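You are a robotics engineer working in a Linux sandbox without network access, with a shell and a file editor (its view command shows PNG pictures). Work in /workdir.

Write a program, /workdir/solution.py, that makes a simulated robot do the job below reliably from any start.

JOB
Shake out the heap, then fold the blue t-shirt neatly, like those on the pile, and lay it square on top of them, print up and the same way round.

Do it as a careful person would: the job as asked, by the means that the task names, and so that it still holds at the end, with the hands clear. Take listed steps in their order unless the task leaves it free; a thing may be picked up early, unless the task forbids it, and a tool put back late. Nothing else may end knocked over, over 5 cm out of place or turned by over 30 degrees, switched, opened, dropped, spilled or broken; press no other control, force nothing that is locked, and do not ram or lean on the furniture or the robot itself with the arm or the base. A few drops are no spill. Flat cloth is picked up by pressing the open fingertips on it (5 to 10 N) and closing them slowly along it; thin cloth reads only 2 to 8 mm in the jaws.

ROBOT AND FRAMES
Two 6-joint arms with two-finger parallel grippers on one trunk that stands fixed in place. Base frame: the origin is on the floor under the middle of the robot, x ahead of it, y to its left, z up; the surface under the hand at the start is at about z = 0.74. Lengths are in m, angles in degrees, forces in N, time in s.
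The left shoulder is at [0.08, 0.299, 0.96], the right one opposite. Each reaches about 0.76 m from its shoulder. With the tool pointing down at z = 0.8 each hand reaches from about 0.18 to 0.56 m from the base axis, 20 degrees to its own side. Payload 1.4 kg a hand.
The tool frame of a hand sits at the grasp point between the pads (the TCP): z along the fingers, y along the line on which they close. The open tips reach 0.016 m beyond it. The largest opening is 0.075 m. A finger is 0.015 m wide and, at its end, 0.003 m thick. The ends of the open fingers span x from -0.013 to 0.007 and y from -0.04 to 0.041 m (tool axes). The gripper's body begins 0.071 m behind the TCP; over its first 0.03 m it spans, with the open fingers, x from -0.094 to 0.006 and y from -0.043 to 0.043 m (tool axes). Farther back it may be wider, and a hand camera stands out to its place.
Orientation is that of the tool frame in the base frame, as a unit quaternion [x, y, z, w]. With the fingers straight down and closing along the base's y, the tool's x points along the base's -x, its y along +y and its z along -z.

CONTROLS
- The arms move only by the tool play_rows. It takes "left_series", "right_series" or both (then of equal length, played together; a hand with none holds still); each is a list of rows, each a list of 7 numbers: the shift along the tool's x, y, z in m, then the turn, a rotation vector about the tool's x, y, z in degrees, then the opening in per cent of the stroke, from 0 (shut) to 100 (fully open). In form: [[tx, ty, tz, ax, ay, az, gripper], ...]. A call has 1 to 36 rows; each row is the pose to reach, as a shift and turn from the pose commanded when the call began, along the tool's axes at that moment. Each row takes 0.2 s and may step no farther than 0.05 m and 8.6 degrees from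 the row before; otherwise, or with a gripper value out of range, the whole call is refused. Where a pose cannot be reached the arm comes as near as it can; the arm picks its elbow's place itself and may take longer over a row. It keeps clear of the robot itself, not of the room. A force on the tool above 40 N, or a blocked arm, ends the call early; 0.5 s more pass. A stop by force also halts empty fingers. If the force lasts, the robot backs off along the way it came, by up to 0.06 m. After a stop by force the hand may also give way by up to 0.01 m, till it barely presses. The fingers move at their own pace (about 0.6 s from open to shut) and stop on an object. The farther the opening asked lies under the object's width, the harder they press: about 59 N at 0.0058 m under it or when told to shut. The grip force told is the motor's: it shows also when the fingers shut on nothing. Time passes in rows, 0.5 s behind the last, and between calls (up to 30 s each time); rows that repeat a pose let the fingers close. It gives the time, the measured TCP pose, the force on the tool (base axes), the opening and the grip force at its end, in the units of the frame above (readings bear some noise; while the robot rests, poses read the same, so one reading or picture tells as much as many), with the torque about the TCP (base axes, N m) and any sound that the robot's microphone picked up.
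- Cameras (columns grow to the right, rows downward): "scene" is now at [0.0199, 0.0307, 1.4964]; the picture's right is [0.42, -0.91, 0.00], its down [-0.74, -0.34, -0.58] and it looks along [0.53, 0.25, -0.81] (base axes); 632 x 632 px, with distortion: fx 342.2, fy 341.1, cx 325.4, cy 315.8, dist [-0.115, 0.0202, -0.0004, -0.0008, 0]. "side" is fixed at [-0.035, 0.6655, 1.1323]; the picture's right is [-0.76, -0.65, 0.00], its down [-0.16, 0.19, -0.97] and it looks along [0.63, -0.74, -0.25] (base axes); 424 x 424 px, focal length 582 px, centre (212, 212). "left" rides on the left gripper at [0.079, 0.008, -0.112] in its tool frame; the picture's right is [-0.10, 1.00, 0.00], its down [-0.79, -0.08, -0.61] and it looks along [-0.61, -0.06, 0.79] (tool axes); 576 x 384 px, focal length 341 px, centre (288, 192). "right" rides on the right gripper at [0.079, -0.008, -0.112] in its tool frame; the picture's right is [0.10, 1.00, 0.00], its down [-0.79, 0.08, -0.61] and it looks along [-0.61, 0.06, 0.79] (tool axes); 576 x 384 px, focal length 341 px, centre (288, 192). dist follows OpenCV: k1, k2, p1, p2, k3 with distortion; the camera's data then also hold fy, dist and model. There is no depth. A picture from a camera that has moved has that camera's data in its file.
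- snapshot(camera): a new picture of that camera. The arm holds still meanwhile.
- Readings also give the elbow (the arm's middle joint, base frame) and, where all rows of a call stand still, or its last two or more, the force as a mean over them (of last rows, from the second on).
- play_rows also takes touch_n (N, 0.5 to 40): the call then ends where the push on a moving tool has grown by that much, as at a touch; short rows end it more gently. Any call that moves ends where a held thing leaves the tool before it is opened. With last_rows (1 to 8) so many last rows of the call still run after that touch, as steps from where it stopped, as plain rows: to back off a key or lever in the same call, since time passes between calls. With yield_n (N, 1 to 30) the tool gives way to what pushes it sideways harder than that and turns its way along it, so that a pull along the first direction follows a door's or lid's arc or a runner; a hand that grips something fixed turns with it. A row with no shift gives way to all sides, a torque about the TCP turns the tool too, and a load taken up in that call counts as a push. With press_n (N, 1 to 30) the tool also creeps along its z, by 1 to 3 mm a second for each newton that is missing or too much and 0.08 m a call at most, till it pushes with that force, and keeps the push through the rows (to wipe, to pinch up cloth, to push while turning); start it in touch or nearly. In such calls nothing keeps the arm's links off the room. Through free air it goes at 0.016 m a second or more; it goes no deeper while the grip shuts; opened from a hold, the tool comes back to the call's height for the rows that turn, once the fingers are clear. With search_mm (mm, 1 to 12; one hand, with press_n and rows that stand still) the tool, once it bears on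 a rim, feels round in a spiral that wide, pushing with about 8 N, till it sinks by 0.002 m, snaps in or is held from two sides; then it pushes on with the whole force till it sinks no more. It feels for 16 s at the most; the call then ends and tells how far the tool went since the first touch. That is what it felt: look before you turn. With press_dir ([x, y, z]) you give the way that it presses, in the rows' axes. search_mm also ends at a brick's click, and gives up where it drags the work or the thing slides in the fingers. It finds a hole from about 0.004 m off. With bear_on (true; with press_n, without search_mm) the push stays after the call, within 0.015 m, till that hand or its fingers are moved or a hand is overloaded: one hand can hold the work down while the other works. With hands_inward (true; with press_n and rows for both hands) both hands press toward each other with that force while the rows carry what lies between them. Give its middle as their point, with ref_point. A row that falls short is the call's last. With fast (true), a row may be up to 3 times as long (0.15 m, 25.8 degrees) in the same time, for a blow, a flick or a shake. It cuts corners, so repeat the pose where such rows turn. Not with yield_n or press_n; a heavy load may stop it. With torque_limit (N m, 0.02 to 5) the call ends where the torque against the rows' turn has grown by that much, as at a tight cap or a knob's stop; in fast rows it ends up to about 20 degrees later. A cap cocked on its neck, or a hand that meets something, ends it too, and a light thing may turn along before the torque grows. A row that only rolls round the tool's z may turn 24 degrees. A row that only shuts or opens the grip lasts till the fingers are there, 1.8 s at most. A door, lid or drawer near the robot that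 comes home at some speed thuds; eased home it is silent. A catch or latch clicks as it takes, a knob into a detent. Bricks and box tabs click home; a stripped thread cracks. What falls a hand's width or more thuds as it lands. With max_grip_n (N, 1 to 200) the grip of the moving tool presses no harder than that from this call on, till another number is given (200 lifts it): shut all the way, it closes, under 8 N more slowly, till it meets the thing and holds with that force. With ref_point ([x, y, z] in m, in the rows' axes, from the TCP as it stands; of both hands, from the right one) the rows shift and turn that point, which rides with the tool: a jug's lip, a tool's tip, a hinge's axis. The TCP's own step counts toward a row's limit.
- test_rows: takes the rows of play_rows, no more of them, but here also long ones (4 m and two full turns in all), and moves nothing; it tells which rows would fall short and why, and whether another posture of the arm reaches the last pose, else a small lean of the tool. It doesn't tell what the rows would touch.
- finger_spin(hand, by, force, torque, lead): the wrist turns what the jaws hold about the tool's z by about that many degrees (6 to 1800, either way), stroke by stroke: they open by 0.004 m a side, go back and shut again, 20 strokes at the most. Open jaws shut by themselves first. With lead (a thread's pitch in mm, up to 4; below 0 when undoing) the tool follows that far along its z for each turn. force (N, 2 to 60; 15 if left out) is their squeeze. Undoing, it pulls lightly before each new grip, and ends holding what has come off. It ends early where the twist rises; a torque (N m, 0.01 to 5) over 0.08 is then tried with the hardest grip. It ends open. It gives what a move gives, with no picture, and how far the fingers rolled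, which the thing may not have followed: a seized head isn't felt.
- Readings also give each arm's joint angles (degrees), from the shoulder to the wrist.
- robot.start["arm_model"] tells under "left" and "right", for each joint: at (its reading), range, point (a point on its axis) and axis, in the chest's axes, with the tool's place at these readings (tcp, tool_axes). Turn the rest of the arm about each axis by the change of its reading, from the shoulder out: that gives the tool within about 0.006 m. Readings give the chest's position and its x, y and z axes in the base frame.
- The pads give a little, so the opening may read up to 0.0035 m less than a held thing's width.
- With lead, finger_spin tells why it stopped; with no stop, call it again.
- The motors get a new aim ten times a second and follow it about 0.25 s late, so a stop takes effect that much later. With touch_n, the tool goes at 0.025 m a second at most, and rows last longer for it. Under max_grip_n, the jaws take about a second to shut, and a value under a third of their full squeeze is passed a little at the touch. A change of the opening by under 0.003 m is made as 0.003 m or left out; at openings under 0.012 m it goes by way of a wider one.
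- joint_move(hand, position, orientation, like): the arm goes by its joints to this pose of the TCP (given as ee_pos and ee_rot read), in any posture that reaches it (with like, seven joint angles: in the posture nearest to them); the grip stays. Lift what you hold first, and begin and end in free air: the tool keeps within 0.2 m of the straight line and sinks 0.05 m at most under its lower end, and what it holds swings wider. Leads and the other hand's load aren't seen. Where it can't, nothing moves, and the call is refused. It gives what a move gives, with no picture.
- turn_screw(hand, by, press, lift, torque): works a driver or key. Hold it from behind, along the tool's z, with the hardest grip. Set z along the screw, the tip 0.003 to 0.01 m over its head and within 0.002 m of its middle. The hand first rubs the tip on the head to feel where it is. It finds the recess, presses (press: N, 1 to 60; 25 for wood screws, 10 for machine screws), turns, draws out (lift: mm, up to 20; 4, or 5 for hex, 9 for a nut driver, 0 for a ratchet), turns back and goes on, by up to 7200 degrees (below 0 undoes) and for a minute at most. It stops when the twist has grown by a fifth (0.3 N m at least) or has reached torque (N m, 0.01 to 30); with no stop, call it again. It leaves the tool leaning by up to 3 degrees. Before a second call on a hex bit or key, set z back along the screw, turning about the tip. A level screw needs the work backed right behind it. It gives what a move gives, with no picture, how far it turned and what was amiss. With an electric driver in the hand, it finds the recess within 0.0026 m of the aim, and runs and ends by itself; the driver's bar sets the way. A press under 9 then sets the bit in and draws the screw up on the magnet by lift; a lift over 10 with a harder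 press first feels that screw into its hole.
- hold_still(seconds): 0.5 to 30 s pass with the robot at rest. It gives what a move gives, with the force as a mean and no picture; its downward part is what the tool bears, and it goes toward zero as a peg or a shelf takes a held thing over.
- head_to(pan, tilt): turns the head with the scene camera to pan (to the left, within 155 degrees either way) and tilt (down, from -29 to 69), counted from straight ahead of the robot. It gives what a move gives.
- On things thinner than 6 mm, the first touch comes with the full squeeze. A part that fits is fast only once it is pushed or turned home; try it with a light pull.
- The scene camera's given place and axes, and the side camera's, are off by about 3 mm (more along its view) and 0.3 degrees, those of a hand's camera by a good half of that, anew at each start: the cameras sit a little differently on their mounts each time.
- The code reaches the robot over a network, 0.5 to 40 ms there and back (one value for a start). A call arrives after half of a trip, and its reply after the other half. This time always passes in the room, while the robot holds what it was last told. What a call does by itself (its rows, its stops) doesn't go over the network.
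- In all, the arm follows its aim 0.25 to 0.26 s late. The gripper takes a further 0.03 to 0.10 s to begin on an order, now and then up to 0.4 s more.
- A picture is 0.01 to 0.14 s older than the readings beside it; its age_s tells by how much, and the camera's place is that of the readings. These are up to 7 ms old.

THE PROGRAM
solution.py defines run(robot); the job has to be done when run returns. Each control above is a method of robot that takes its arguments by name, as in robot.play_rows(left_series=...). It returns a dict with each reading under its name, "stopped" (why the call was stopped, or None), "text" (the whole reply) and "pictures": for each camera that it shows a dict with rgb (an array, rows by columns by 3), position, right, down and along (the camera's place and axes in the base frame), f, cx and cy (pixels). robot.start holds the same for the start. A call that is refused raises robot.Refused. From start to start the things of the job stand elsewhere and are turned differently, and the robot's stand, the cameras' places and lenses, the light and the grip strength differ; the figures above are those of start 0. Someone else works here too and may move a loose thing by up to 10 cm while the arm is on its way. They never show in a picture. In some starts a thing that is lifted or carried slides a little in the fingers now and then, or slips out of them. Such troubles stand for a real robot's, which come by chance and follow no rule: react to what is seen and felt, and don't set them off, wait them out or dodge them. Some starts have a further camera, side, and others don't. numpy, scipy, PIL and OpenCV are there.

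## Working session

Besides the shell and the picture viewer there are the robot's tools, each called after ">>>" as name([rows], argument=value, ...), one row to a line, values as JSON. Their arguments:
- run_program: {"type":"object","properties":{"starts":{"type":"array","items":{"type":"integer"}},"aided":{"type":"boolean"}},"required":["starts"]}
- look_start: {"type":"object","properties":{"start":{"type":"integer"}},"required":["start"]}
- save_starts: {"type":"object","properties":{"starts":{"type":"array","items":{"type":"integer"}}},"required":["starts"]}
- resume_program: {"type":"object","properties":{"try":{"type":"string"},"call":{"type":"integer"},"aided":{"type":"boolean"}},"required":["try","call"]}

Start 0 reads:
time: 0.0
left_ee_pos: [0.2683, 0.287, 1.0224]
left_ee_rot: [0.008, 1.0, 0.001, 0.001]
left_wrist_force: [0.6, 0.2, -0.3]
left_moment: [-0.03, -0.01, -0.01]
left_gripper_width: 0.075
left_gripper_force: 0.1
left_joint angles: [3.1, -3.7, 0.0, 98.5, 85.1, 90.1, 2.2]
left_elbow: [0.0631, 0.3, 1.2231]
right_ee_pos: [0.2706, 0.0409, 0.984]
right_ee_rot: [-0.008, 1.0, 0.01, 0.009]
right_wrist_force: [0.4, 1.0, 0.4]
right_moment: [0.0, 0.02, -0.01]
right_gripper_width: 0.075
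right_gripper_force: 0.1
right_joint angles: [53.4, 35.3, 0.0, 57.2, 86.1, 90.1, 52.4]
right_elbow: [0.1631, -0.1618, 1.1761]
chest position: [-0.0, -0.0001, 0.96]
chest axes: [[1.0, -0.0004, 0.0], [0.0004, 1.0, 0.0], [0.0, 0.0, 1.0]]
head pan, tilt: [25.0, 54.4]
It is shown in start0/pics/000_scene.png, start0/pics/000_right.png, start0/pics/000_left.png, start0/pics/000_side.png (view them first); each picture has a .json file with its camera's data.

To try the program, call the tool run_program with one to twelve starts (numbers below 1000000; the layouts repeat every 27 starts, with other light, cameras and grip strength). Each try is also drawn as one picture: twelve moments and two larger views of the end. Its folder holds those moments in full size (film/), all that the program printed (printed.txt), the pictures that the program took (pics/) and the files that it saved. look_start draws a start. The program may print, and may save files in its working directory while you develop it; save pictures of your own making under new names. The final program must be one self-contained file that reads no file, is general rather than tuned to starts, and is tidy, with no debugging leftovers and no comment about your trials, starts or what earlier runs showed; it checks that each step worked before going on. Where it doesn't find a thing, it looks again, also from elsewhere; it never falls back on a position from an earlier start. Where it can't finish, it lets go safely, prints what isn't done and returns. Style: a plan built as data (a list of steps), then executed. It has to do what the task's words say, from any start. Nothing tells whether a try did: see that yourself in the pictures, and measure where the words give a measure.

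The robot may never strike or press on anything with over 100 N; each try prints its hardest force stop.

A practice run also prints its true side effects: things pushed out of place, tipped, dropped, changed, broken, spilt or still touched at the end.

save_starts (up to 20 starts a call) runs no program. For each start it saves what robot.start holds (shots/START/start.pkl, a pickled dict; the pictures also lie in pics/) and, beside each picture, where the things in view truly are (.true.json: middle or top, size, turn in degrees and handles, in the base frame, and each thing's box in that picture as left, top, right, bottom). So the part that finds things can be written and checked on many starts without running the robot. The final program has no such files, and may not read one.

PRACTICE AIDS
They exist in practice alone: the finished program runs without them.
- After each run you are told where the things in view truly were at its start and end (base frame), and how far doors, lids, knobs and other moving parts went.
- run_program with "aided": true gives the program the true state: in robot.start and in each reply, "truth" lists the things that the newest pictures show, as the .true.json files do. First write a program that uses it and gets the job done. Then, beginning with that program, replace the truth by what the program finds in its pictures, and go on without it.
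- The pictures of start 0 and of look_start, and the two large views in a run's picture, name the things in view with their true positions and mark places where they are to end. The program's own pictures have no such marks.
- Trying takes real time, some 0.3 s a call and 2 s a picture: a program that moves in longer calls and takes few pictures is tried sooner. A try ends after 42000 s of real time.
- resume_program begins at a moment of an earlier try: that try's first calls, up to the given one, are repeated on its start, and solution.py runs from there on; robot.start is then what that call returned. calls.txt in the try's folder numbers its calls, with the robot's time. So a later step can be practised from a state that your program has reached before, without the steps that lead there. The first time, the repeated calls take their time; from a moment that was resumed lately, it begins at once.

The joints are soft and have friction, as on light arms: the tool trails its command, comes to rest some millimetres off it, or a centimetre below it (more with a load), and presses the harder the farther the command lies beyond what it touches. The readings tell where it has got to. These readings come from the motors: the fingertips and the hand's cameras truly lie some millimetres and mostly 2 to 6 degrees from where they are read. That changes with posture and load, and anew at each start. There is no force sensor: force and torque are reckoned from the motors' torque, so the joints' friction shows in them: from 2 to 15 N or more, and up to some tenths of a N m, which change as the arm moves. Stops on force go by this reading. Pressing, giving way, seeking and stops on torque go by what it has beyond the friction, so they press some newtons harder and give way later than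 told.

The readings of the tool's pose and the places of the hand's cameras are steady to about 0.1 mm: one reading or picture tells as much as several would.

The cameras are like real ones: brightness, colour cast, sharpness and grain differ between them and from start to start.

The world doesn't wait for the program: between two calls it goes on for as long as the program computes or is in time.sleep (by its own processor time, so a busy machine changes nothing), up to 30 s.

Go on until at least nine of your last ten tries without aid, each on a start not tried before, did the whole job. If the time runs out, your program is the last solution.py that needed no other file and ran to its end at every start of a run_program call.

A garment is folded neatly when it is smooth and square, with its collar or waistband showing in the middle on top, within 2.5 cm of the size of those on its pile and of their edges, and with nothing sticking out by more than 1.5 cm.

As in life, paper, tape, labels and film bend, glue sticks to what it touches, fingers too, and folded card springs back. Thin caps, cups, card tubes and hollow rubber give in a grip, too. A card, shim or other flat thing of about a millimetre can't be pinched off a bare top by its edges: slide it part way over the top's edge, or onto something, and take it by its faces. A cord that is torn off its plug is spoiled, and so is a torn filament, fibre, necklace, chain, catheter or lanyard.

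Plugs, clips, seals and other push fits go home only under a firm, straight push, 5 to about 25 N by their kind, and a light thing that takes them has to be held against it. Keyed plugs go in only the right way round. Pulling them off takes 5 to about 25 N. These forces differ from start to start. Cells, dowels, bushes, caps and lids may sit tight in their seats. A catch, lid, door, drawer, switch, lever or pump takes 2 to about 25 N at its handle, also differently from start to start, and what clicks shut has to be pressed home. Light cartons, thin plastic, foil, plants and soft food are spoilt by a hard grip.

```bash
cd /workdir; ls -laR . | head -50; cat start0/pics/*.json; nproc; free -g; python3 -c "import numpy, scipy, cv2; print(numpy.__version__, scipy.__version__, cv2.__version__)"; pip list 2>/dev/null
```

```text
.:
total 16
drwxr-xr-x  4 agent agent 4096 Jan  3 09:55 .
drwxr-xr-x 22 root  root  4096 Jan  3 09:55 ..
drwxr-xr-x  2 agent agent 4096 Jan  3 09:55 pics
drwxr-xr-x  3 agent agent 4096 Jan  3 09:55 start0

./pics:
total 8
drwxr-xr-x 2 agent agent 4096 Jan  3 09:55 .
drwxr-xr-x 4 agent agent 4096 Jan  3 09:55 ..

./start0:
total 12
drwxr-xr-x 3 agent agent 4096 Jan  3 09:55 .
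drwxr-xr-x 4 agent agent 4096 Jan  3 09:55 ..
drwxr-xr-x 2 agent agent 4096 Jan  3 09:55 pics

./start0/pics:
total 1404
drwxr-xr-x 2 agent agent   4096 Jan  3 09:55 .
drwxr-xr-x 3 agent agent   4096 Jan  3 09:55 ..
-rw-r--r-- 1 agent agent    197 Jan  1  1970 000_left.json
-rw-r--r-- 1 agent agent 238307 Jan  1  1970 000_left.png
-rw-r--r-- 1 agent agent    197 Jan  1  1970 000_right.json
-rw-r--r-- 1 agent agent 305223 Jan  1  1970 000_right.png
-rw-r--r-- 1 agent agent    275 Jan  1  1970 000_scene.json
-rw-r--r-- 1 agent agent 563703 Jan  1  1970 000_scene.png
-rw-r--r-- 1 agent agent    199 Jan  1  1970 000_side.json
-rw-r--r-- 1 agent agent 295336 Jan  1  1970 000_side.png
{"position": [0.1896, 0.2951, 1.1356], "right": [0.1132, 0.9936, -0.0], "down": [0.7849, -0.0894, 0.6131], "along": [0.6092, -0.0694, -0.7899], "f": 340.7, "cx": 288.0, "cy": 192.0, "age_s": 0.048}{"position": [0.1897, 0.0298, 1.0943], "right": [-0.1144, 0.9933, 0.0165], "down": [0.7757, 0.079, 0.6262], "along": [0.6208, 0.0844, -0.7795], "f": 340.7, "cx": 288.0, "cy": 192.0, "age_s": 0.049}{"position": [0.0199, 0.0307, 1.4964], "right": [0.4229, -0.9062, 0.0], "down": [-0.737, -0.3439, -0.5819], "along": [0.5273, 0.246, -0.8133], "f": 342.2, "cx": 325.4, "cy": 315.8, "fy": 341.1, "dist": [-0.115, 0.0202, -0.0004, -0.0008, 0], "model": "radial", "age_s": 0.034}{"position": [-0.035, 0.6655, 1.1323], "right": [-0.7633, -0.6461, 0.0], "down": [-0.1602, 0.1892, -0.9688], "along": [0.6259, -0.7395, -0.2479], "f": 582.5, "cx": 212.0, "cy": 212.0, "age_s": 0.048}2
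               total        used        free      shared  buff/cache   available
Mem:               3           0           3           0           0           3
Swap:              0           0           0
2.3.5 1.16.1 4.12.0
```

View /workdir/start0/pics/000_scene.png

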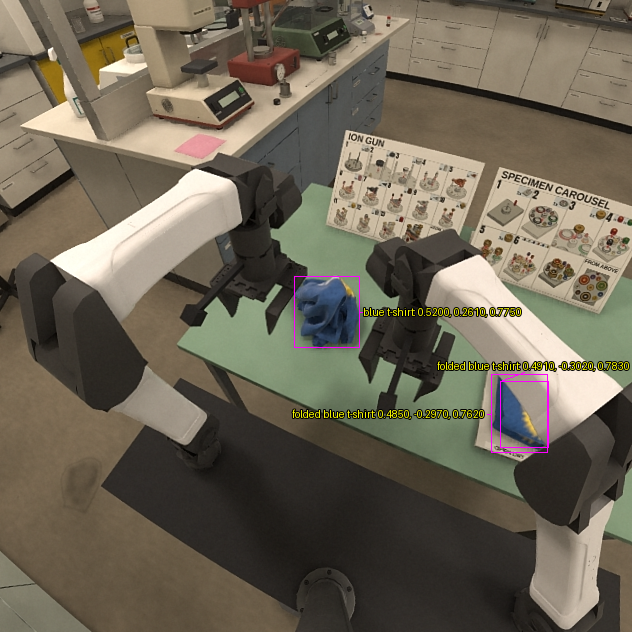

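View /workdir/start0/pics/000_right.png

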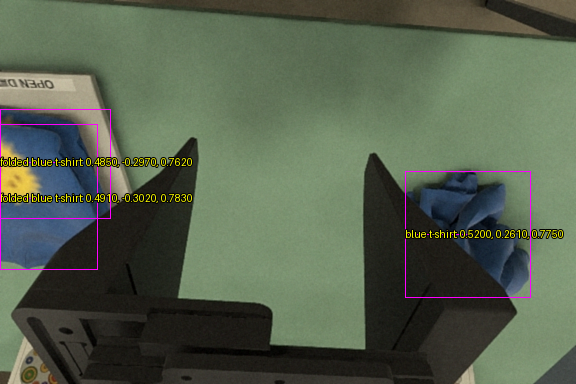

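View /workdir/start0/pics/000_left.png

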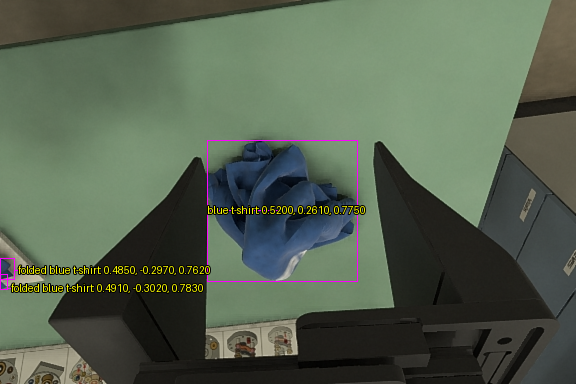

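View /workdir/start0/pics/000_side.png

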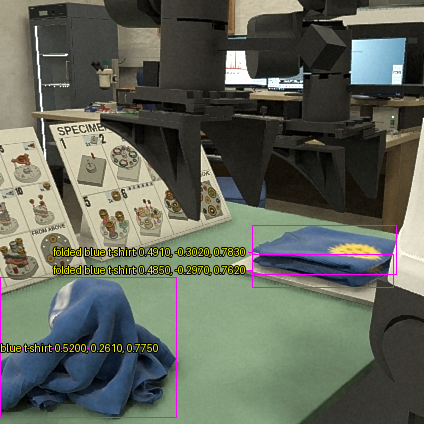

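>>> save_starts(starts=[0,1,2,3,4,5,6,7,8,9,10,11,12,13])

```text
shots/0: start.pkl, pics/000_scene.true.json, pics/000_right.true.json, pics/000_left.true.json, pics/000_side.true.json
shots/1: start.pkl, pics/000_scene.true.json, pics/000_right.true.json, pics/000_left.true.json, pics/000_side.true.json
shots/2: start.pkl, pics/000_scene.true.json, pics/000_right.true.json, pics/000_left.true.json, pics/000_side.true.json
shots/3: start.pkl, pics/000_scene.true.json, pics/000_right.true.json, pics/000_left.true.json, pics/000_side.true.json
shots/4: start.pkl, pics/000_scene.true.json, pics/000_right.true.json, pics/000_left.true.json, pics/000_side.true.json
shots/5: start.pkl, pics/000_scene.true.json, pics/000_right.true.json, pics/000_left.true.json, pics/000_side.true.json
shots/6: start.pkl, pics/000_scene.true.json, pics/000_right.true.json, pics/000_left.true.json, pics/000_side.true.json
shots/7: start.pkl, pics/000_scene.true.json, pics/000_right.true.json, pics/000_left.true.json, pics/000_side.true.json
shots/8: start.pkl, pics/000_scene.true.json, pics/000_right.true.json, pics/000_left.true.json, pics/000_side.true.json
shots/9: start.pkl, pics/000_scene.true.json, pics/000_right.true.json, pics/000_left.true.json, pics/000_side.true.json
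shots/10: start.pkl, pics/000_scene.true.json, pics/000_right.true.json, pics/000_left.true.json, pics/000_side.true.json
shots/11: start.pkl, pics/000_scene.true.json, pics/000_right.true.json, pics/000_left.true.json, pics/000_side.true.json
shots/12: start.pkl, pics/000_scene.true.json, pics/000_right.true.json, pics/000_left.true.json, pics/000_side.true.json
shots/13: start.pkl, pics/000_scene.true.json, pics/000_right.true.json, pics/000_left.true.json, pics/000_side.true.json
```

```bash
cd /workdir; ls -R shots | head -40; cat shots/0/pics/*true.json
```

```text
shots:
0
1
10
11
12
13
2
3
4
5
6
7
8
9

shots/0:
pics
start.pkl

shots/0/pics:
000_left.json
000_left.png
000_left.true.json
000_right.json
000_right.png
000_right.true.json
000_scene.json
000_scene.png
000_scene.true.json
000_side.json
000_side.png
000_side.true.json

shots/1:
pics
start.pkl

shots/1/pics:
000_left.json
{"time_s": 0.0, "things": [{"name": "blue t-shirt", "centre": [0.52, 0.261, 0.775], "corners": [[0.454, 0.163, 0.75], [0.605, 0.222, 0.75], [0.588, 0.369, 0.744], [0.42, 0.29, 0.746]], "top_z": 0.868, "own_corners": [[0.525, 0.341, 0.742], [0.543, 0.266, 0.741], [0.422, 0.244, 0.741], [0.593, 0.322, 0.743]], "lies_open": 0.17, "neck": [0.467, 0.17, 0.741], "box": [207, 140, 357, 281]}, {"name": "folded blue t-shirt", "centre": [0.491, -0.302, 0.783], "size": [0.215, 0.244, 0.021], "yaw": -86.0, "tilt": 0, "foot_top_z": [0.773, 0.793], "box": [0, 274, 7, 289]}, {"name": "folded blue t-shirt", "centre": [0.485, -0.297, 0.762], "size": [0.215, 0.244, 0.021], "yaw": -89.0, "tilt": 0, "foot_top_z": [0.752, 0.773], "box": [0, 258, 14, 279]}]}{"time_s": 0.0, "things": [{"name": "blue t-shirt", "centre": [0.52, 0.261, 0.775], "corners": [[0.454, 0.163, 0.75], [0.605, 0.222, 0.75], [0.588, 0.369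, 0.744], [0.42, 0.29, 0.746]], "top_z": 0.868, "own_corners": [[0.525, 0.341, 0.742], [0.543, 0.266, 0.741], [0.422, 0.244, 0.741], [0.593, 0.322, 0.743]], "lies_open": 0.17, "neck": [0.467, 0.17, 0.741], "box": [405, 171, 530, 297]}, {"name": "folded blue t-shirt", "centre": [0.491, -0.302, 0.783], "size": [0.215, 0.244, 0.021], "yaw": -86.0, "tilt": 0, "foot_top_z": [0.773, 0.793], "box": [0, 124, 97, 269]}, {"name": "folded blue t-shirt", "centre": [0.485, -0.297, 0.762], "size": [0.215, 0.244, 0.021], "yaw": -89.0, "tilt": 0, "foot_top_z": [0.752, 0.773], "box": [0, 109, 110, 218]}]}{"time_s": 0.0, "things": [{"name": "blue t-shirt", "centre": [0.52, 0.261, 0.775], "corners": [[0.454, 0.163, 0.75], [0.605, 0.222, 0.75], [0.588, 0.369, 0.744], [0.42, 0.29, 0.746]], "top_z": 0.868, "own_corners": [[0.525, 0.341, 0.742], [0.543, 0.266, 0.741], [0.422, 0.244, 0.741], [0.593, 0.322, 0.743]], "lies_open": 0.17, "neck": [0.467, 0.17, 0.741], "box": [294, 276, 359, 347]}, {"name": "folded blue t-shirt", "centre": [0.491, -0.302, 0.783], "size": [0.215, 0.244, 0.021], "yaw": -86.0, "tilt": 0, "foot_top_z": [0.773, 0.793], "box": [500, 381, 548, 447]}, {"name": "folded blue t-shirt", "centre": [0.485, -0.297, 0.762], "size": [0.215, 0.244, 0.021], "yaw": -89.0, "tilt": 0, "foot_top_z": [0.752, 0.773], "box": [491, 374, 547, 452]}]}{"time_s": 0.0, "things": [{"name": "blue t-shirt", "centre": [0.52, 0.261, 0.775], "corners": [[0.454, 0.163, 0.75], [0.605, 0.222, 0.75], [0.588, 0.369, 0.744], [0.42, 0.29, 0.746]], "top_z": 0.868, "own_corners": [[0.525, 0.341, 0.742], [0.543, 0.266, 0.741], [0.422, 0.244, 0.741], [0.593, 0.322, 0.743]], "lies_open": 0.17, "neck": [0.467, 0.17, 0.741], "box": [0, 277, 176, 417]}, {"name": "folded blue t-shirt", "centre": [0.491, -0.302, 0.783],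 "size": [0.215, 0.244, 0.021], "yaw": -86.0, "tilt": 0, "foot_top_z": [0.773, 0.793], "box": [252, 225, 396, 274]}, {"name": "folded blue t-shirt", "centre": [0.485, -0.297, 0.762], "size": [0.215, 0.244, 0.021], "yaw": -89.0, "tilt": 0, "foot_top_z": [0.752, 0.773], "box": [252, 254, 393, 287]}]}
```

>>> save_starts(starts=[14,15,16,17,18,19,20,21,22,23,24,25,26])

```text
shots/14: start.pkl, pics/000_scene.true.json, pics/000_right.true.json, pics/000_left.true.json, pics/000_side.true.json
shots/15: start.pkl, pics/000_scene.true.json, pics/000_right.true.json, pics/000_left.true.json, pics/000_side.true.json
shots/16: start.pkl, pics/000_scene.true.json, pics/000_right.true.json, pics/000_left.true.json, pics/000_side.true.json
shots/17: start.pkl, pics/000_scene.true.json, pics/000_right.true.json, pics/000_left.true.json, pics/000_side.true.json
shots/18: start.pkl, pics/000_scene.true.json, pics/000_right.true.json, pics/000_left.true.json, pics/000_side.true.json
shots/19: start.pkl, pics/000_scene.true.json, pics/000_right.true.json, pics/000_left.true.json, pics/000_side.true.json
shots/20: start.pkl, pics/000_scene.true.json, pics/000_right.true.json, pics/000_left.true.json, pics/000_side.true.json
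shots/21: start.pkl, pics/000_scene.true.json, pics/000_right.true.json, pics/000_left.true.json, pics/000_side.true.json
shots/22: start.pkl, pics/000_scene.true.json, pics/000_right.true.json, pics/000_left.true.json, pics/000_side.true.json
shots/23: start.pkl, pics/000_scene.true.json, pics/000_right.true.json, pics/000_left.true.json, pics/000_side.true.json
shots/24: start.pkl, pics/000_scene.true.json, pics/000_right.true.json, pics/000_left.true.json, pics/000_side.true.json
shots/25: start.pkl, pics/000_scene.true.json, pics/000_right.true.json, pics/000_left.true.json, pics/000_side.true.json
shots/26: start.pkl, pics/000_scene.true.json, pics/000_right.true.json, pics/000_left.true.json, pics/000_side.true.json
```

```bash
cd /workdir; python3 -c "
import pickle, json, numpy as np
s=pickle.load(open('shots/0/start.pkl','rb'))
for k,v in s.items():
    if k=='pictures':
        for c,p in v.items(): print(c,{a:(b if a!='rgb' else b.shape) for a,b in p.items()})
    else: print(k,v)
for i in range(27):
    s=pickle.load(open(f'shots/{i}/start.pkl','rb'))
    t=json.load(open(f'shots/{i}/pics/000_scene.true.json'))
    print(i, list(s['pictures']), s['head pan, tilt'] if 'head pan, tilt' in s else '', s['left_ee_pos'], s['right_ee_pos'], s['chest position'])
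    for th in t['things']: print('    ',{k:v for k,v in th.items() if k in('name','centre','size','yaw','top_z','lies_open','foot_top_z')})
"
```

```text
stopped None
text time: 0.0
left_ee_pos: [0.2683, 0.287, 1.0224]
left_ee_rot: [0.008, 1.0, 0.001, 0.001]
left_wrist_force: [0.6, 0.2, -0.3]
left_moment: [-0.03, -0.01, -0.01]
left_gripper_width: 0.075
left_gripper_force: 0.1
left_joint angles: [3.1, -3.7, 0.0, 98.5, 85.1, 90.1, 2.2]
left_elbow: [0.0631, 0.3, 1.2231]
right_ee_pos: [0.2706, 0.0409, 0.984]
right_ee_rot: [-0.008, 1.0, 0.01, 0.009]
right_wrist_force: [0.4, 1.0, 0.4]
right_moment: [0.0, 0.02, -0.01]
right_gripper_width: 0.075
right_gripper_force: 0.1
right_joint angles: [53.4, 35.3, 0.0, 57.2, 86.1, 90.1, 52.4]
right_elbow: [0.1631, -0.1618, 1.1761]
chest position: [-0.0, -0.0001, 0.96]
chest axes: [[1.0, -0.0004, 0.0], [0.0004, 1.0, 0.0], [0.0, 0.0, 1.0]]
head pan, tilt: [25.0, 54.4]
time 0.0
left_ee_pos [0.2683, 0.287, 1.0224]
left_ee_rot [0.008, 1.0, 0.001, 0.001]
left_wrist_force [0.6, 0.2, -0.3]
left_moment [-0.03, -0.01, -0.01]
left_gripper_width 0.075
left_gripper_force 0.1
left_joint angles [3.1, -3.7, 0.0, 98.5, 85.1, 90.1, 2.2]
left_elbow [0.0631, 0.3, 1.2231]
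right_ee_pos [0.2706, 0.0409, 0.984]
right_ee_rot [-0.008, 1.0, 0.01, 0.009]
right_wrist_force [0.4, 1.0, 0.4]
right_moment [0.0, 0.02, -0.01]
right_gripper_width 0.075
right_gripper_force 0.1
right_joint angles [53.4, 35.3, 0.0, 57.2, 86.1, 90.1, 52.4]
right_elbow [0.1631, -0.1618, 1.1761]
chest position [-0.0, -0.0001, 0.96]
chest axes [[1.0, -0.0004, 0.0], [0.0004, 1.0, 0.0], [0.0, 0.0, 1.0]]
head pan, tilt [25.0, 54.4]
scene {'position': array([0.0199, 0.0307, 1.4964]), 'right': array([ 0.4229, -0.9062,  0.    ]), 'down': array([-0.737 , -0.3439, -0.5819]), 'along': array([ 0.5273,  0.246 , -0.8133]), 'f': 342.2, 'cx': 325.4, 'cy': 315.8, 'fy': 341.1, 'dist': array([-0.115 ,  0.0202, -0.0004, -0.0008,  0.    ]), 'model': 'radial', 'age_s': 0.034, 'rgb': (632, 632, 3)}
right {'position': array([0.1897, 0.0298, 1.0943]), 'right': array([-0.1144,  0.9933,  0.0165]), 'down': array([0.7757, 0.079 , 0.6262]), 'along': array([ 0.6208,  0.0844, -0.7795]), 'f': 340.7, 'cx': 288.0, 'cy': 192.0, 'age_s': 0.049, 'rgb': (384, 576, 3)}
left {'position': array([0.1896, 0.2951, 1.1356]), 'right': array([ 0.1132,  0.9936, -0.    ]), 'down': array([ 0.7849, -0.0894,  0.6131]), 'along': array([ 0.6092, -0.0694, -0.7899]), 'f': 340.7, 'cx': 288.0, 'cy': 192.0, 'age_s': 0.048, 'rgb': (384, 576, 3)}
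side {'position': array([-0.035 ,  0.6655,  1.1323]), 'right': array([-0.7633, -0.6461,  0.    ]), 'down': array([-0.1602,  0.1892, -0.9688]), 'along': array([ 0.6259, -0.7395, -0.2479]), 'f': 582.5, 'cx': 212.0, 'cy': 212.0, 'age_s': 0.048, 'rgb': (424, 424, 3)}
arm_model {'left': {'at': [3.1, -3.67, 0.0, 98.48, 85.07, 90.06, 2.18], 'range': [[-148.0, 173.0], [-88.0, 118.0], [0.0, 0.0], [2.0, 175.0], [-88.0, 88.0], [2.0, 178.0], [-118.0, 118.0]], 'point': [[0.06, 0.3, -0.0409], [0.08, 0.2989, 0.0], [0.08, 0.2989, 0.0], [0.0631, 0.2998, 0.2635], [0.3119, 0.2863, 0.3027], [0.3515, 0.2842, 0.2288], [0.3121, 0.2864, 0.1934]], 'axis': [[0.0, 0.0, -1.0], [0.0541, 0.9985, 0.0], [0.0, 0.0, 0.0], [0.0541, 0.9985, 0.0], [0.0541, 0.9985, 0.0], [0.9985, -0.0541, 0.0021], [-0.0021, -0.001, 1.0]], 'slides': [False, False, False, False, False, False, False], 'tcp': [0.2684, 0.2872, 0.0623], 'tool_axes': [[-0.9999, 0.0161, -0.0021], [0.0161, 0.9999, 0.001], [0.0021, 0.001, -1.0]]}, 'right': {'at': [53.4, 35.28, 0.0, 57.16, 86.06, 90.12, 52.43], 'range': [[-148.0, 173.0], [-88.0, 118.0], [0.0, 0.0], [2.0, 175.0], [-88.0, 88.0], [2.0, 178.0], [-118.0, 118.0]], 'point': [[0.06, -0.3, -0.0409], [0.0719, -0.2839, 0.0], [0.0719, -0.2839, 0.0], [0.1628, -0.1615, 0.2155], [0.3103, 0.0371, 0.265], [0.335, 0.0703, 0.1921], [0.3121, 0.0393, 0.1557]], 'axis': [[0.0, 0.0, 1.0], [-0.8028, 0.5962, 0.0], [0.0, 0.0, 0.0], [-0.8028, 0.5962, 0.0], [-0.8028, 0.5962, 0.0], [-0.596, -0.8025, -0.026], [0.0172, 0.0196, -0.9997]], 'slides': [False, False, False, False, False, False, False], 'tcp': [0.2703, 0.0411, 0.024], 'tool_axes': [[-0.9997, -0.0167, -0.0176], [-0.017, 0.9997, 0.0193], [0.0172, 0.0196, -0.9997]]}}
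0 ['scene', 'right', 'left', 'side'] [25.0, 54.4] [0.2683, 0.287, 1.0224] [0.2706, 0.0409, 0.984] [-0.0, -0.0001, 0.96]
     {'name': 'blue t-shirt', 'centre': [0.52, 0.261, 0.775], 'top_z': 0.868, 'lies_open': 0.17}
     {'name': 'folded blue t-shirt', 'centre': [0.491, -0.302, 0.783], 'size': [0.215, 0.244, 0.021], 'yaw': -86.0, 'foot_top_z': [0.773, 0.793]}
     {'name': 'folded blue t-shirt', 'centre': [0.485, -0.297, 0.762], 'size': [0.215, 0.244, 0.021], 'yaw': -89.0, 'foot_top_z': [0.752, 0.773]}
1 ['scene', 'right', 'left', 'side'] [27.6, 55.1] [0.2871, 0.4085, 0.9854] [0.2693, 0.0144, 0.9872] [0.0, -0.0002, 0.9602]
     {'name': 'blue t-shirt', 'centre': [0.448, 0.26, 0.777], 'top_z': 0.859, 'lies_open': 0.16}
     {'name': 'folded blue t-shirt', 'centre': [0.435, -0.306, 0.783], 'size': [0.215, 0.244, 0.021], 'yaw': -104.0, 'foot_top_z': [0.773, 0.793]}
     {'name': 'folded blue t-shirt', 'centre': [0.431, -0.3, 0.762], 'size': [0.215, 0.244, 0.021], 'yaw': -107.0, 'foot_top_z': [0.752, 0.773]}
     {'name': 'shirt board', 'centre': [0.426, -0.303, 0.746], 'size': [0.25, 0.3, 0.012], 'yaw': -105.0, 'foot_top_z': [0.74, 0.752]}
2 ['scene', 'right', 'left', 'side'] [27.1, 45.7] [0.3335, 0.3677, 0.9853] [0.2692, 0.0134, 0.9872] [0.0, 0.0001, 0.96]
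     {'name': 'blue t-shirt', 'centre': [0.448, 0.26, 0.777], 'top_z': 0.859, 'lies_open': 0.16}
     {'name': 'folded blue t-shirt', 'centre': [0.433, -0.323, 0.783], 'size': [0.215, 0.244, 0.021], 'yaw': -113.0, 'foot_top_z': [0.773, 0.793]}
     {'name': 'folded blue t-shirt', 'centre': [0.429, -0.316, 0.762], 'size': [0.215, 0.244, 0.021], 'yaw': -116.0, 'foot_top_z': [0.752, 0.773]}
     {'name': 'shirt board', 'centre': [0.423, -0.318, 0.746], 'size': [0.25, 0.3, 0.012], 'yaw': -114.0, 'foot_top_z': [0.74, 0.752]}
3 ['scene', 'right', 'left', 'side'] [21.2, 52.3] [0.3111, 0.3385, 0.985] [0.3959, -0.3046, 0.8835] [0.0001, -0.0001, 0.96]
     {'name': 'blue t-shirt', 'centre': [0.498, 0.26, 0.777], 'top_z': 0.859, 'lies_open': 0.16}
     {'name': 'folded blue t-shirt', 'centre': [0.489, -0.269, 0.783], 'size': [0.215, 0.244, 0.021], 'yaw': -79.0, 'foot_top_z': [0.773, 0.793]}
     {'name': 'folded blue t-shirt', 'centre': [0.482, -0.264, 0.762], 'size': [0.215, 0.244, 0.021], 'yaw': -81.0, 'foot_top_z': [0.752, 0.773]}
     {'name': 'shirt board', 'centre': [0.478, -0.269, 0.746], 'size': [0.25, 0.3, 0.012], 'yaw': -80.0, 'foot_top_z': [0.74, 0.752]}
4 ['scene', 'right', 'left', 'side'] [35.7, 56.3] [0.316, 0.3712, 0.9848] [0.2702, 0.0104, 0.986] [0.0, -0.0, 0.96]
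     {'name': 'blue t-shirt', 'centre': [0.47, 0.261, 0.775], 'top_z': 0.868, 'lies_open': 0.17}
     {'name': 'folded blue t-shirt', 'centre': [0.392, -0.326, 0.783], 'size': [0.215, 0.244, 0.021], 'yaw': -91.0, 'foot_top_z': [0.773, 0.793]}
     {'name': 'folded blue t-shirt', 'centre': [0.386, -0.32, 0.762], 'size': [0.215, 0.244, 0.021], 'yaw': -93.0, 'foot_top_z': [0.752, 0.773]}
     {'name': 'shirt board', 'centre': [0.381, -0.324, 0.746], 'size': [0.25, 0.3, 0.012], 'yaw': -92.0, 'foot_top_z': [0.74, 0.752]}
5 ['scene', 'right', 'left', 'side'] [26.2, 54.5] [0.2264, 0.3192, 0.9827] [0.2697, 0.0128, 0.9863] [0.0001, 0.0, 0.96]
     {'name': 'blue t-shirt', 'centre': [0.47, 0.261, 0.775], 'top_z': 0.868, 'lies_open': 0.17}
     {'name': 'folded blue t-shirt', 'centre': [0.4, -0.28, 0.783], 'size': [0.215, 0.244, 0.021], 'yaw': -92.0, 'foot_top_z': [0.773, 0.793]}
     {'name': 'folded blue t-shirt', 'centre': [0.394, -0.275, 0.762], 'size': [0.215, 0.244, 0.021], 'yaw': -94.0, 'foot_top_z': [0.752, 0.773]}
     {'name': 'shirt board', 'centre': [0.389, -0.279, 0.746], 'size': [0.25, 0.3, 0.012], 'yaw': -93.0, 'foot_top_z': [0.74, 0.752]}
6 ['scene', 'right', 'left', 'side'] [25.2, 54.4] [0.2718, 0.2853, 1.0309] [0.2673, 0.0379, 0.9862] [-0.0002, 0.0, 0.96]
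     {'name': 'blue t-shirt', 'centre': [0.47, 0.261, 0.775], 'top_z': 0.868, 'lies_open': 0.17}
     {'name': 'folded blue t-shirt', 'centre': [0.441, -0.328, 0.783], 'size': [0.215, 0.244, 0.021], 'yaw': -109.0, 'foot_top_z': [0.773, 0.793]}
7 ['scene', 'right', 'left', 'side'] [38.7, 47.6] [0.285, 0.3441, 0.9835] [0.3966, -0.3045, 0.884] [-0.0, -0.0, 0.9601]
     {'name': 'blue t-shirt', 'centre': [0.52, 0.311, 0.775], 'top_z': 0.868, 'lies_open': 0.17}
     {'name': 'folded blue t-shirt', 'centre': [0.476, -0.274, 0.783], 'size': [0.215, 0.244, 0.021], 'yaw': -79.0, 'foot_top_z': [0.773, 0.793]}
     {'name': 'folded blue t-shirt', 'centre': [0.469, -0.27, 0.762], 'size': [0.215, 0.244, 0.021], 'yaw': -82.0, 'foot_top_z': [0.752, 0.773]}
     {'name': 'shirt board', 'centre': [0.465, -0.275, 0.746], 'size': [0.25, 0.3, 0.012], 'yaw': -80.0, 'foot_top_z': [0.74, 0.752]}
8 ['scene', 'right', 'left', 'side'] [37.2, 58.9] [0.2617, 0.2955, 0.9846] [0.2696, 0.0266, 0.9865] [-0.0, 0.0, 0.9598]
     {'name': 'blue t-shirt', 'centre': [0.383, 0.284, 0.777], 'top_z': 0.859, 'lies_open': 0.17}
9 ['scene', 'right', 'left', 'side'] [37.1, 47.5] [0.256, 0.3753, 0.9847] [0.3971, -0.3044, 0.8842] [0.0, 0.0001, 0.96]
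     {'name': 'blue t-shirt', 'centre': [0.472, 0.28, 0.777], 'top_z': 0.859, 'lies_open': 0.17}
     {'name': 'folded blue t-shirt', 'centre': [0.409, -0.284, 0.783], 'size': [0.215, 0.244, 0.021], 'yaw': -98.0, 'foot_top_z': [0.773, 0.793]}
     {'name': 'folded blue t-shirt', 'centre': [0.403, -0.278, 0.762], 'size': [0.215, 0.244, 0.021], 'yaw': -101.0, 'foot_top_z': [0.752, 0.773]}
     {'name': 'shirt board', 'centre': [0.398, -0.282, 0.746], 'size': [0.25, 0.3, 0.012], 'yaw': -100.0, 'foot_top_z': [0.74, 0.752]}
10 ['scene', 'right', 'left', 'side'] [21.3, 58.3] [0.2562, 0.3966, 0.9835] [0.3961, -0.3039, 0.8836] [-0.0001, 0.0001, 0.9601]
     {'name': 'blue t-shirt', 'centre': [0.448, 0.31, 0.777], 'top_z': 0.859, 'lies_open': 0.16}
     {'name': 'folded blue t-shirt', 'centre': [0.401, -0.295, 0.783], 'size': [0.215, 0.244, 0.021], 'yaw': -94.0, 'foot_top_z': [0.773, 0.793]}
     {'name': 'folded blue t-shirt', 'centre': [0.395, -0.288, 0.762], 'size': [0.215, 0.244, 0.021], 'yaw': -97.0, 'foot_top_z': [0.752, 0.773]}
     {'name': 'shirt board', 'centre': [0.39, -0.292, 0.746], 'size': [0.25, 0.3, 0.012], 'yaw': -95.0, 'foot_top_z': [0.74, 0.752]}
11 ['scene', 'right', 'left', 'side'] [28.7, 56.5] [0.2508, 0.3633, 0.9849] [0.3966, -0.3038, 0.884] [0.0001, 0.0001, 0.96]
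     {'name': 'blue t-shirt', 'centre': [0.448, 0.31, 0.777], 'top_z': 0.859, 'lies_open': 0.16}
     {'name': 'folded blue t-shirt', 'centre': [0.44, -0.289, 0.783], 'size': [0.215, 0.244, 0.021], 'yaw': -81.0, 'foot_top_z': [0.773, 0.793]}
     {'name': 'folded blue t-shirt', 'centre': [0.433, -0.285, 0.762], 'size': [0.215, 0.244, 0.021], 'yaw': -84.0, 'foot_top_z': [0.752, 0.773]}
     {'name': 'shirt board', 'centre': [0.429, -0.29, 0.746], 'size': [0.25, 0.3, 0.012], 'yaw': -83.0, 'foot_top_z': [0.74, 0.752]}
12 ['scene', 'right', 'left', 'side'] [26.1, 54.6] [0.2373, 0.3123, 0.9842] [0.2698, 0.0103, 0.9878] [-0.0001, -0.0001, 0.96]
     {'name': 'blue t-shirt', 'centre': [0.498, 0.26, 0.777], 'top_z': 0.859, 'lies_open': 0.16}
     {'name': 'folded blue t-shirt', 'centre': [0.468, -0.272, 0.783], 'size': [0.215, 0.244, 0.021], 'yaw': -76.0, 'foot_top_z': [0.773, 0.793]}
     {'name': 'folded blue t-shirt', 'centre': [0.461, -0.268, 0.762], 'size': [0.215, 0.244, 0.021], 'yaw': -79.0, 'foot_top_z': [0.752, 0.773]}
     {'name': 'shirt board', 'centre': [0.458, -0.273, 0.746], 'size': [0.25, 0.3, 0.012], 'yaw': -77.0, 'foot_top_z': [0.74, 0.752]}
13 ['scene', 'right', 'left', 'side'] [24.0, 56.8] [0.3032, 0.4265, 0.9852] [0.2683, 0.0227, 0.9872] [-0.0, 0.0, 0.9601]
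     {'name': 'blue t-shirt', 'centre': [0.383, 0.284, 0.777], 'top_z': 0.859, 'lies_open': 0.17}
14 ['scene', 'right', 'left', 'side'] [20.4, 62.3] [0.2917, 0.4496, 0.9849] [0.3976, -0.303, 0.8836] [-0.0, -0.0001, 0.96]
     {'name': 'blue t-shirt', 'centre': [0.47, 0.311, 0.775], 'top_z': 0.868, 'lies_open': 0.17}
     {'name': 'folded blue t-shirt', 'centre': [0.394, -0.287, 0.783], 'size': [0.215, 0.244, 0.021], 'yaw': -90.0, 'foot_top_z': [0.773, 0.793]}
     {'name': 'folded blue t-shirt', 'centre': [0.388, -0.282, 0.762], 'size': [0.215, 0.244, 0.021], 'yaw': -92.0, 'foot_top_z': [0.752, 0.773]}
     {'name': 'shirt board', 'centre': [0.383, -0.286, 0.746], 'size': [0.25, 0.3, 0.012], 'yaw': -91.0, 'foot_top_z': [0.74, 0.752]}
15 ['scene', 'right', 'left', 'side'] [17.3, 68.1] [0.2976, 0.4156, 0.9854] [0.3964, -0.3038, 0.8835] [-0.0002, -0.0, 0.96]
     {'name': 'blue t-shirt', 'centre': [0.383, 0.284, 0.777], 'top_z': 0.859, 'lies_open': 0.17}
     {'name': 'folded blue t-shirt', 'centre': [0.723, -0.145, 0.762], 'size': [0.215, 0.244, 0.021], 'yaw': -34.0, 'foot_top_z': [0.752, 0.773]}
     {'name': 'shirt board', 'centre': [0.724, -0.151, 0.746], 'size': [0.25, 0.3, 0.012], 'yaw': -33.0, 'foot_top_z': [0.74, 0.752]}
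     {'name': 'folded blue t-shirt', 'centre': [0.73, -0.143, 0.783], 'size': [0.215, 0.244, 0.021], 'yaw': -31.0, 'foot_top_z': [0.773, 0.793]}
16 ['scene', 'right', 'left', 'side'] [27.8, 54.9] [0.2855, 0.3961, 0.9854] [0.2678, 0.0288, 0.9874] [0.0002, 0.0001, 0.96]
     {'name': 'blue t-shirt', 'centre': [0.498, 0.26, 0.777], 'top_z': 0.859, 'lies_open': 0.16}
     {'name': 'folded blue t-shirt', 'centre': [0.498, -0.261, 0.783], 'size': [0.215, 0.244, 0.021], 'yaw': -64.0, 'foot_top_z': [0.773, 0.793]}
     {'name': 'folded blue t-shirt', 'centre': [0.49, -0.259, 0.762], 'size': [0.215, 0.244, 0.021], 'yaw': -66.0, 'foot_top_z': [0.752, 0.773]}
     {'name': 'shirt board', 'centre': [0.488, -0.264, 0.746], 'size': [0.25, 0.3, 0.012], 'yaw': -65.0, 'foot_top_z': [0.74, 0.752]}
17 ['scene', 'right', 'left', 'side'] [14.8, 42.3] [0.2771, 0.383, 1.0213] [0.2698, 0.0227, 0.9858] [-0.0, 0.0001, 0.96]
     {'name': 'blue t-shirt', 'centre': [0.5, 0.278, 0.775], 'top_z': 0.868, 'lies_open': 0.17}
     {'name': 'folded blue t-shirt', 'centre': [0.472, -0.29, 0.783], 'size': [0.215, 0.244, 0.021], 'yaw': -78.0, 'foot_top_z': [0.773, 0.793]}
     {'name': 'folded blue t-shirt', 'centre': [0.465, -0.286, 0.762], 'size': [0.215, 0.244, 0.021], 'yaw': -80.0, 'foot_top_z': [0.752, 0.773]}
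     {'name': 'shirt board', 'centre': [0.462, -0.291, 0.746], 'size': [0.25, 0.3, 0.012], 'yaw': -79.0, 'foot_top_z': [0.74, 0.752]}
18 ['scene', 'right', 'left', 'side'] [34.8, 65.1] [0.2478, 0.3517, 0.9835] [0.3959, -0.3016, 0.8837] [0.0, 0.0001, 0.9601]
     {'name': 'blue t-shirt', 'centre': [0.47, 0.311, 0.775], 'top_z': 0.868, 'lies_open': 0.17}
     {'name': 'folded blue t-shirt', 'centre': [0.397, -0.284, 0.783], 'size': [0.215, 0.244, 0.021], 'yaw': -90.0, 'foot_top_z': [0.773, 0.793]}
     {'name': 'folded blue t-shirt', 'centre': [0.391, -0.278, 0.762], 'size': [0.215, 0.244, 0.021], 'yaw': -93.0, 'foot_top_z': [0.752, 0.773]}
     {'name': 'shirt board', 'centre': [0.387, -0.283, 0.746], 'size': [0.25, 0.3, 0.012], 'yaw': -91.0, 'foot_top_z': [0.74, 0.752]}
19 ['scene', 'right', 'left', 'side'] [34.5, 47.4] [0.2414, 0.3086, 0.9831] [0.3964, -0.3038, 0.8839] [-0.0002, -0.0, 0.9599]
     {'name': 'blue t-shirt', 'centre': [0.5, 0.279, 0.775], 'top_z': 0.868, 'lies_open': 0.17}
     {'name': 'folded blue t-shirt', 'centre': [0.465, -0.294, 0.783], 'size': [0.215, 0.244, 0.021], 'yaw': -89.0, 'foot_top_z': [0.773, 0.793]}
     {'name': 'folded blue t-shirt', 'centre': [0.459, -0.289, 0.762], 'size': [0.215, 0.244, 0.021], 'yaw': -91.0, 'foot_top_z': [0.752, 0.773]}
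     {'name': 'shirt board', 'centre': [0.455, -0.293, 0.746], 'size': [0.25, 0.3, 0.012], 'yaw': -90.0, 'foot_top_z': [0.74, 0.752]}
20 ['scene', 'right', 'left', 'side'] [27.7, 56.0] [0.3204, 0.3438, 0.9852] [0.2681, 0.0321, 0.9872] [0.0001, 0.0001, 0.9599]
     {'name': 'blue t-shirt', 'centre': [0.448, 0.31, 0.777], 'top_z': 0.859, 'lies_open': 0.16}
     {'name': 'folded blue t-shirt', 'centre': [0.437, -0.294, 0.783], 'size': [0.215, 0.244, 0.021], 'yaw': -93.0, 'foot_top_z': [0.773, 0.793]}
     {'name': 'folded blue t-shirt', 'centre': [0.431, -0.288, 0.762], 'size': [0.215, 0.244, 0.021], 'yaw': -95.0, 'foot_top_z': [0.752, 0.773]}
     {'name': 'shirt board', 'centre': [0.426, -0.292, 0.746], 'size': [0.25, 0.3, 0.012], 'yaw': -94.0, 'foot_top_z': [0.74, 0.752]}
21 ['scene', 'right', 'left', 'side'] [27.3, 55.7] [0.2676, 0.3963, 0.9841] [0.2684, 0.0357, 0.9847] [-0.0, 0.0001, 0.9599]
     {'name': 'blue t-shirt', 'centre': [0.47, 0.311, 0.775], 'top_z': 0.868, 'lies_open': 0.17}
     {'name': 'folded blue t-shirt', 'centre': [0.437, -0.292, 0.783], 'size': [0.215, 0.244, 0.021], 'yaw': -70.0, 'foot_top_z': [0.773, 0.793]}
     {'name': 'folded blue t-shirt', 'centre': [0.429, -0.289, 0.762], 'size': [0.215, 0.244, 0.021], 'yaw': -73.0, 'foot_top_z': [0.752, 0.773]}
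     {'name': 'shirt board', 'centre': [0.426, -0.295, 0.746], 'size': [0.25, 0.3, 0.012], 'yaw': -71.0, 'foot_top_z': [0.74, 0.752]}
22 ['scene', 'right', 'left', 'side'] [25.8, 54.4] [0.2924, 0.3188, 0.9843] [0.2692, 0.0272, 0.9862] [0.0001, -0.0, 0.9599]
     {'name': 'blue t-shirt', 'centre': [0.47, 0.261, 0.775], 'top_z': 0.868, 'lies_open': 0.17}
     {'name': 'folded blue t-shirt', 'centre': [0.443, -0.306, 0.783], 'size': [0.215, 0.244, 0.021], 'yaw': -90.0, 'foot_top_z': [0.773, 0.793]}
     {'name': 'folded blue t-shirt', 'centre': [0.438, -0.3, 0.762], 'size': [0.215, 0.244, 0.021], 'yaw': -93.0, 'foot_top_z': [0.752, 0.773]}
     {'name': 'shirt board', 'centre': [0.433, -0.305, 0.746], 'size': [0.25, 0.3, 0.012], 'yaw': -92.0, 'foot_top_z': [0.74, 0.752]}
23 ['scene', 'right', 'left', 'side'] [17.6, 66.9] [0.3031, 0.4325, 0.9857] [0.3971, -0.3034, 0.8839] [0.0001, 0.0001, 0.9599]
     {'name': 'blue t-shirt', 'centre': [0.383, 0.284, 0.777], 'top_z': 0.859, 'lies_open': 0.17}
     {'name': 'shirt board', 'centre': [0.714, -0.097, 0.746], 'size': [0.25, 0.3, 0.012], 'yaw': -54.0, 'foot_top_z': [0.74, 0.752]}
     {'name': 'folded blue t-shirt', 'centre': [0.715, -0.09, 0.762], 'size': [0.215, 0.244, 0.021], 'yaw': -56.0, 'foot_top_z': [0.752, 0.773]}
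     {'name': 'folded blue t-shirt', 'centre': [0.723, -0.091, 0.783], 'size': [0.215, 0.244, 0.021], 'yaw': -53.0, 'foot_top_z': [0.773, 0.793]}
24 ['scene', 'right', 'left', 'side'] [25.5, 54.9] [0.268, 0.2934, 1.0207] [0.2684, 0.0217, 0.9858] [-0.0, 0.0001, 0.9601]
     {'name': 'blue t-shirt', 'centre': [0.45, 0.278, 0.775], 'top_z': 0.868, 'lies_open': 0.17}
     {'name': 'folded blue t-shirt', 'centre': [0.45, -0.296, 0.783], 'size': [0.215, 0.244, 0.021], 'yaw': -92.0, 'foot_top_z': [0.773, 0.793]}
     {'name': 'folded blue t-shirt', 'centre': [0.444, -0.29, 0.762], 'size': [0.215, 0.244, 0.021], 'yaw': -94.0, 'foot_top_z': [0.752, 0.773]}
     {'name': 'shirt board', 'centre': [0.439, -0.294, 0.746], 'size': [0.25, 0.3, 0.012], 'yaw': -93.0, 'foot_top_z': [0.74, 0.752]}
25 ['scene', 'right', 'left', 'side'] [27.2, 58.7] [0.2822, 0.3372, 1.0319] [0.2701, 0.0079, 0.9869] [-0.0002, -0.0, 0.9601]
     {'name': 'blue t-shirt', 'centre': [0.383, 0.284, 0.777], 'top_z': 0.859, 'lies_open': 0.17}
26 ['scene', 'right', 'left', 'side'] [29.6, 55.2] [0.2638, 0.2936, 0.9833] [0.2683, 0.032, 0.9863] [0.0001, 0.0, 0.96]
     {'name': 'blue t-shirt', 'centre': [0.47, 0.311, 0.775], 'top_z': 0.868, 'lies_open': 0.17}
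     {'name': 'folded blue t-shirt', 'centre': [0.439, -0.287, 0.783], 'size': [0.215, 0.244, 0.021], 'yaw': -76.0, 'foot_top_z': [0.773, 0.793]}
     {'name': 'folded blue t-shirt', 'centre': [0.432, -0.283, 0.762], 'size': [0.215, 0.244, 0.021], 'yaw': -79.0, 'foot_top_z': [0.752, 0.773]}
     {'name': 'shirt board', 'centre': [0.429, -0.288, 0.746], 'size': [0.25, 0.3, 0.012], 'yaw': -78.0, 'foot_top_z': [0.74, 0.752]}
```

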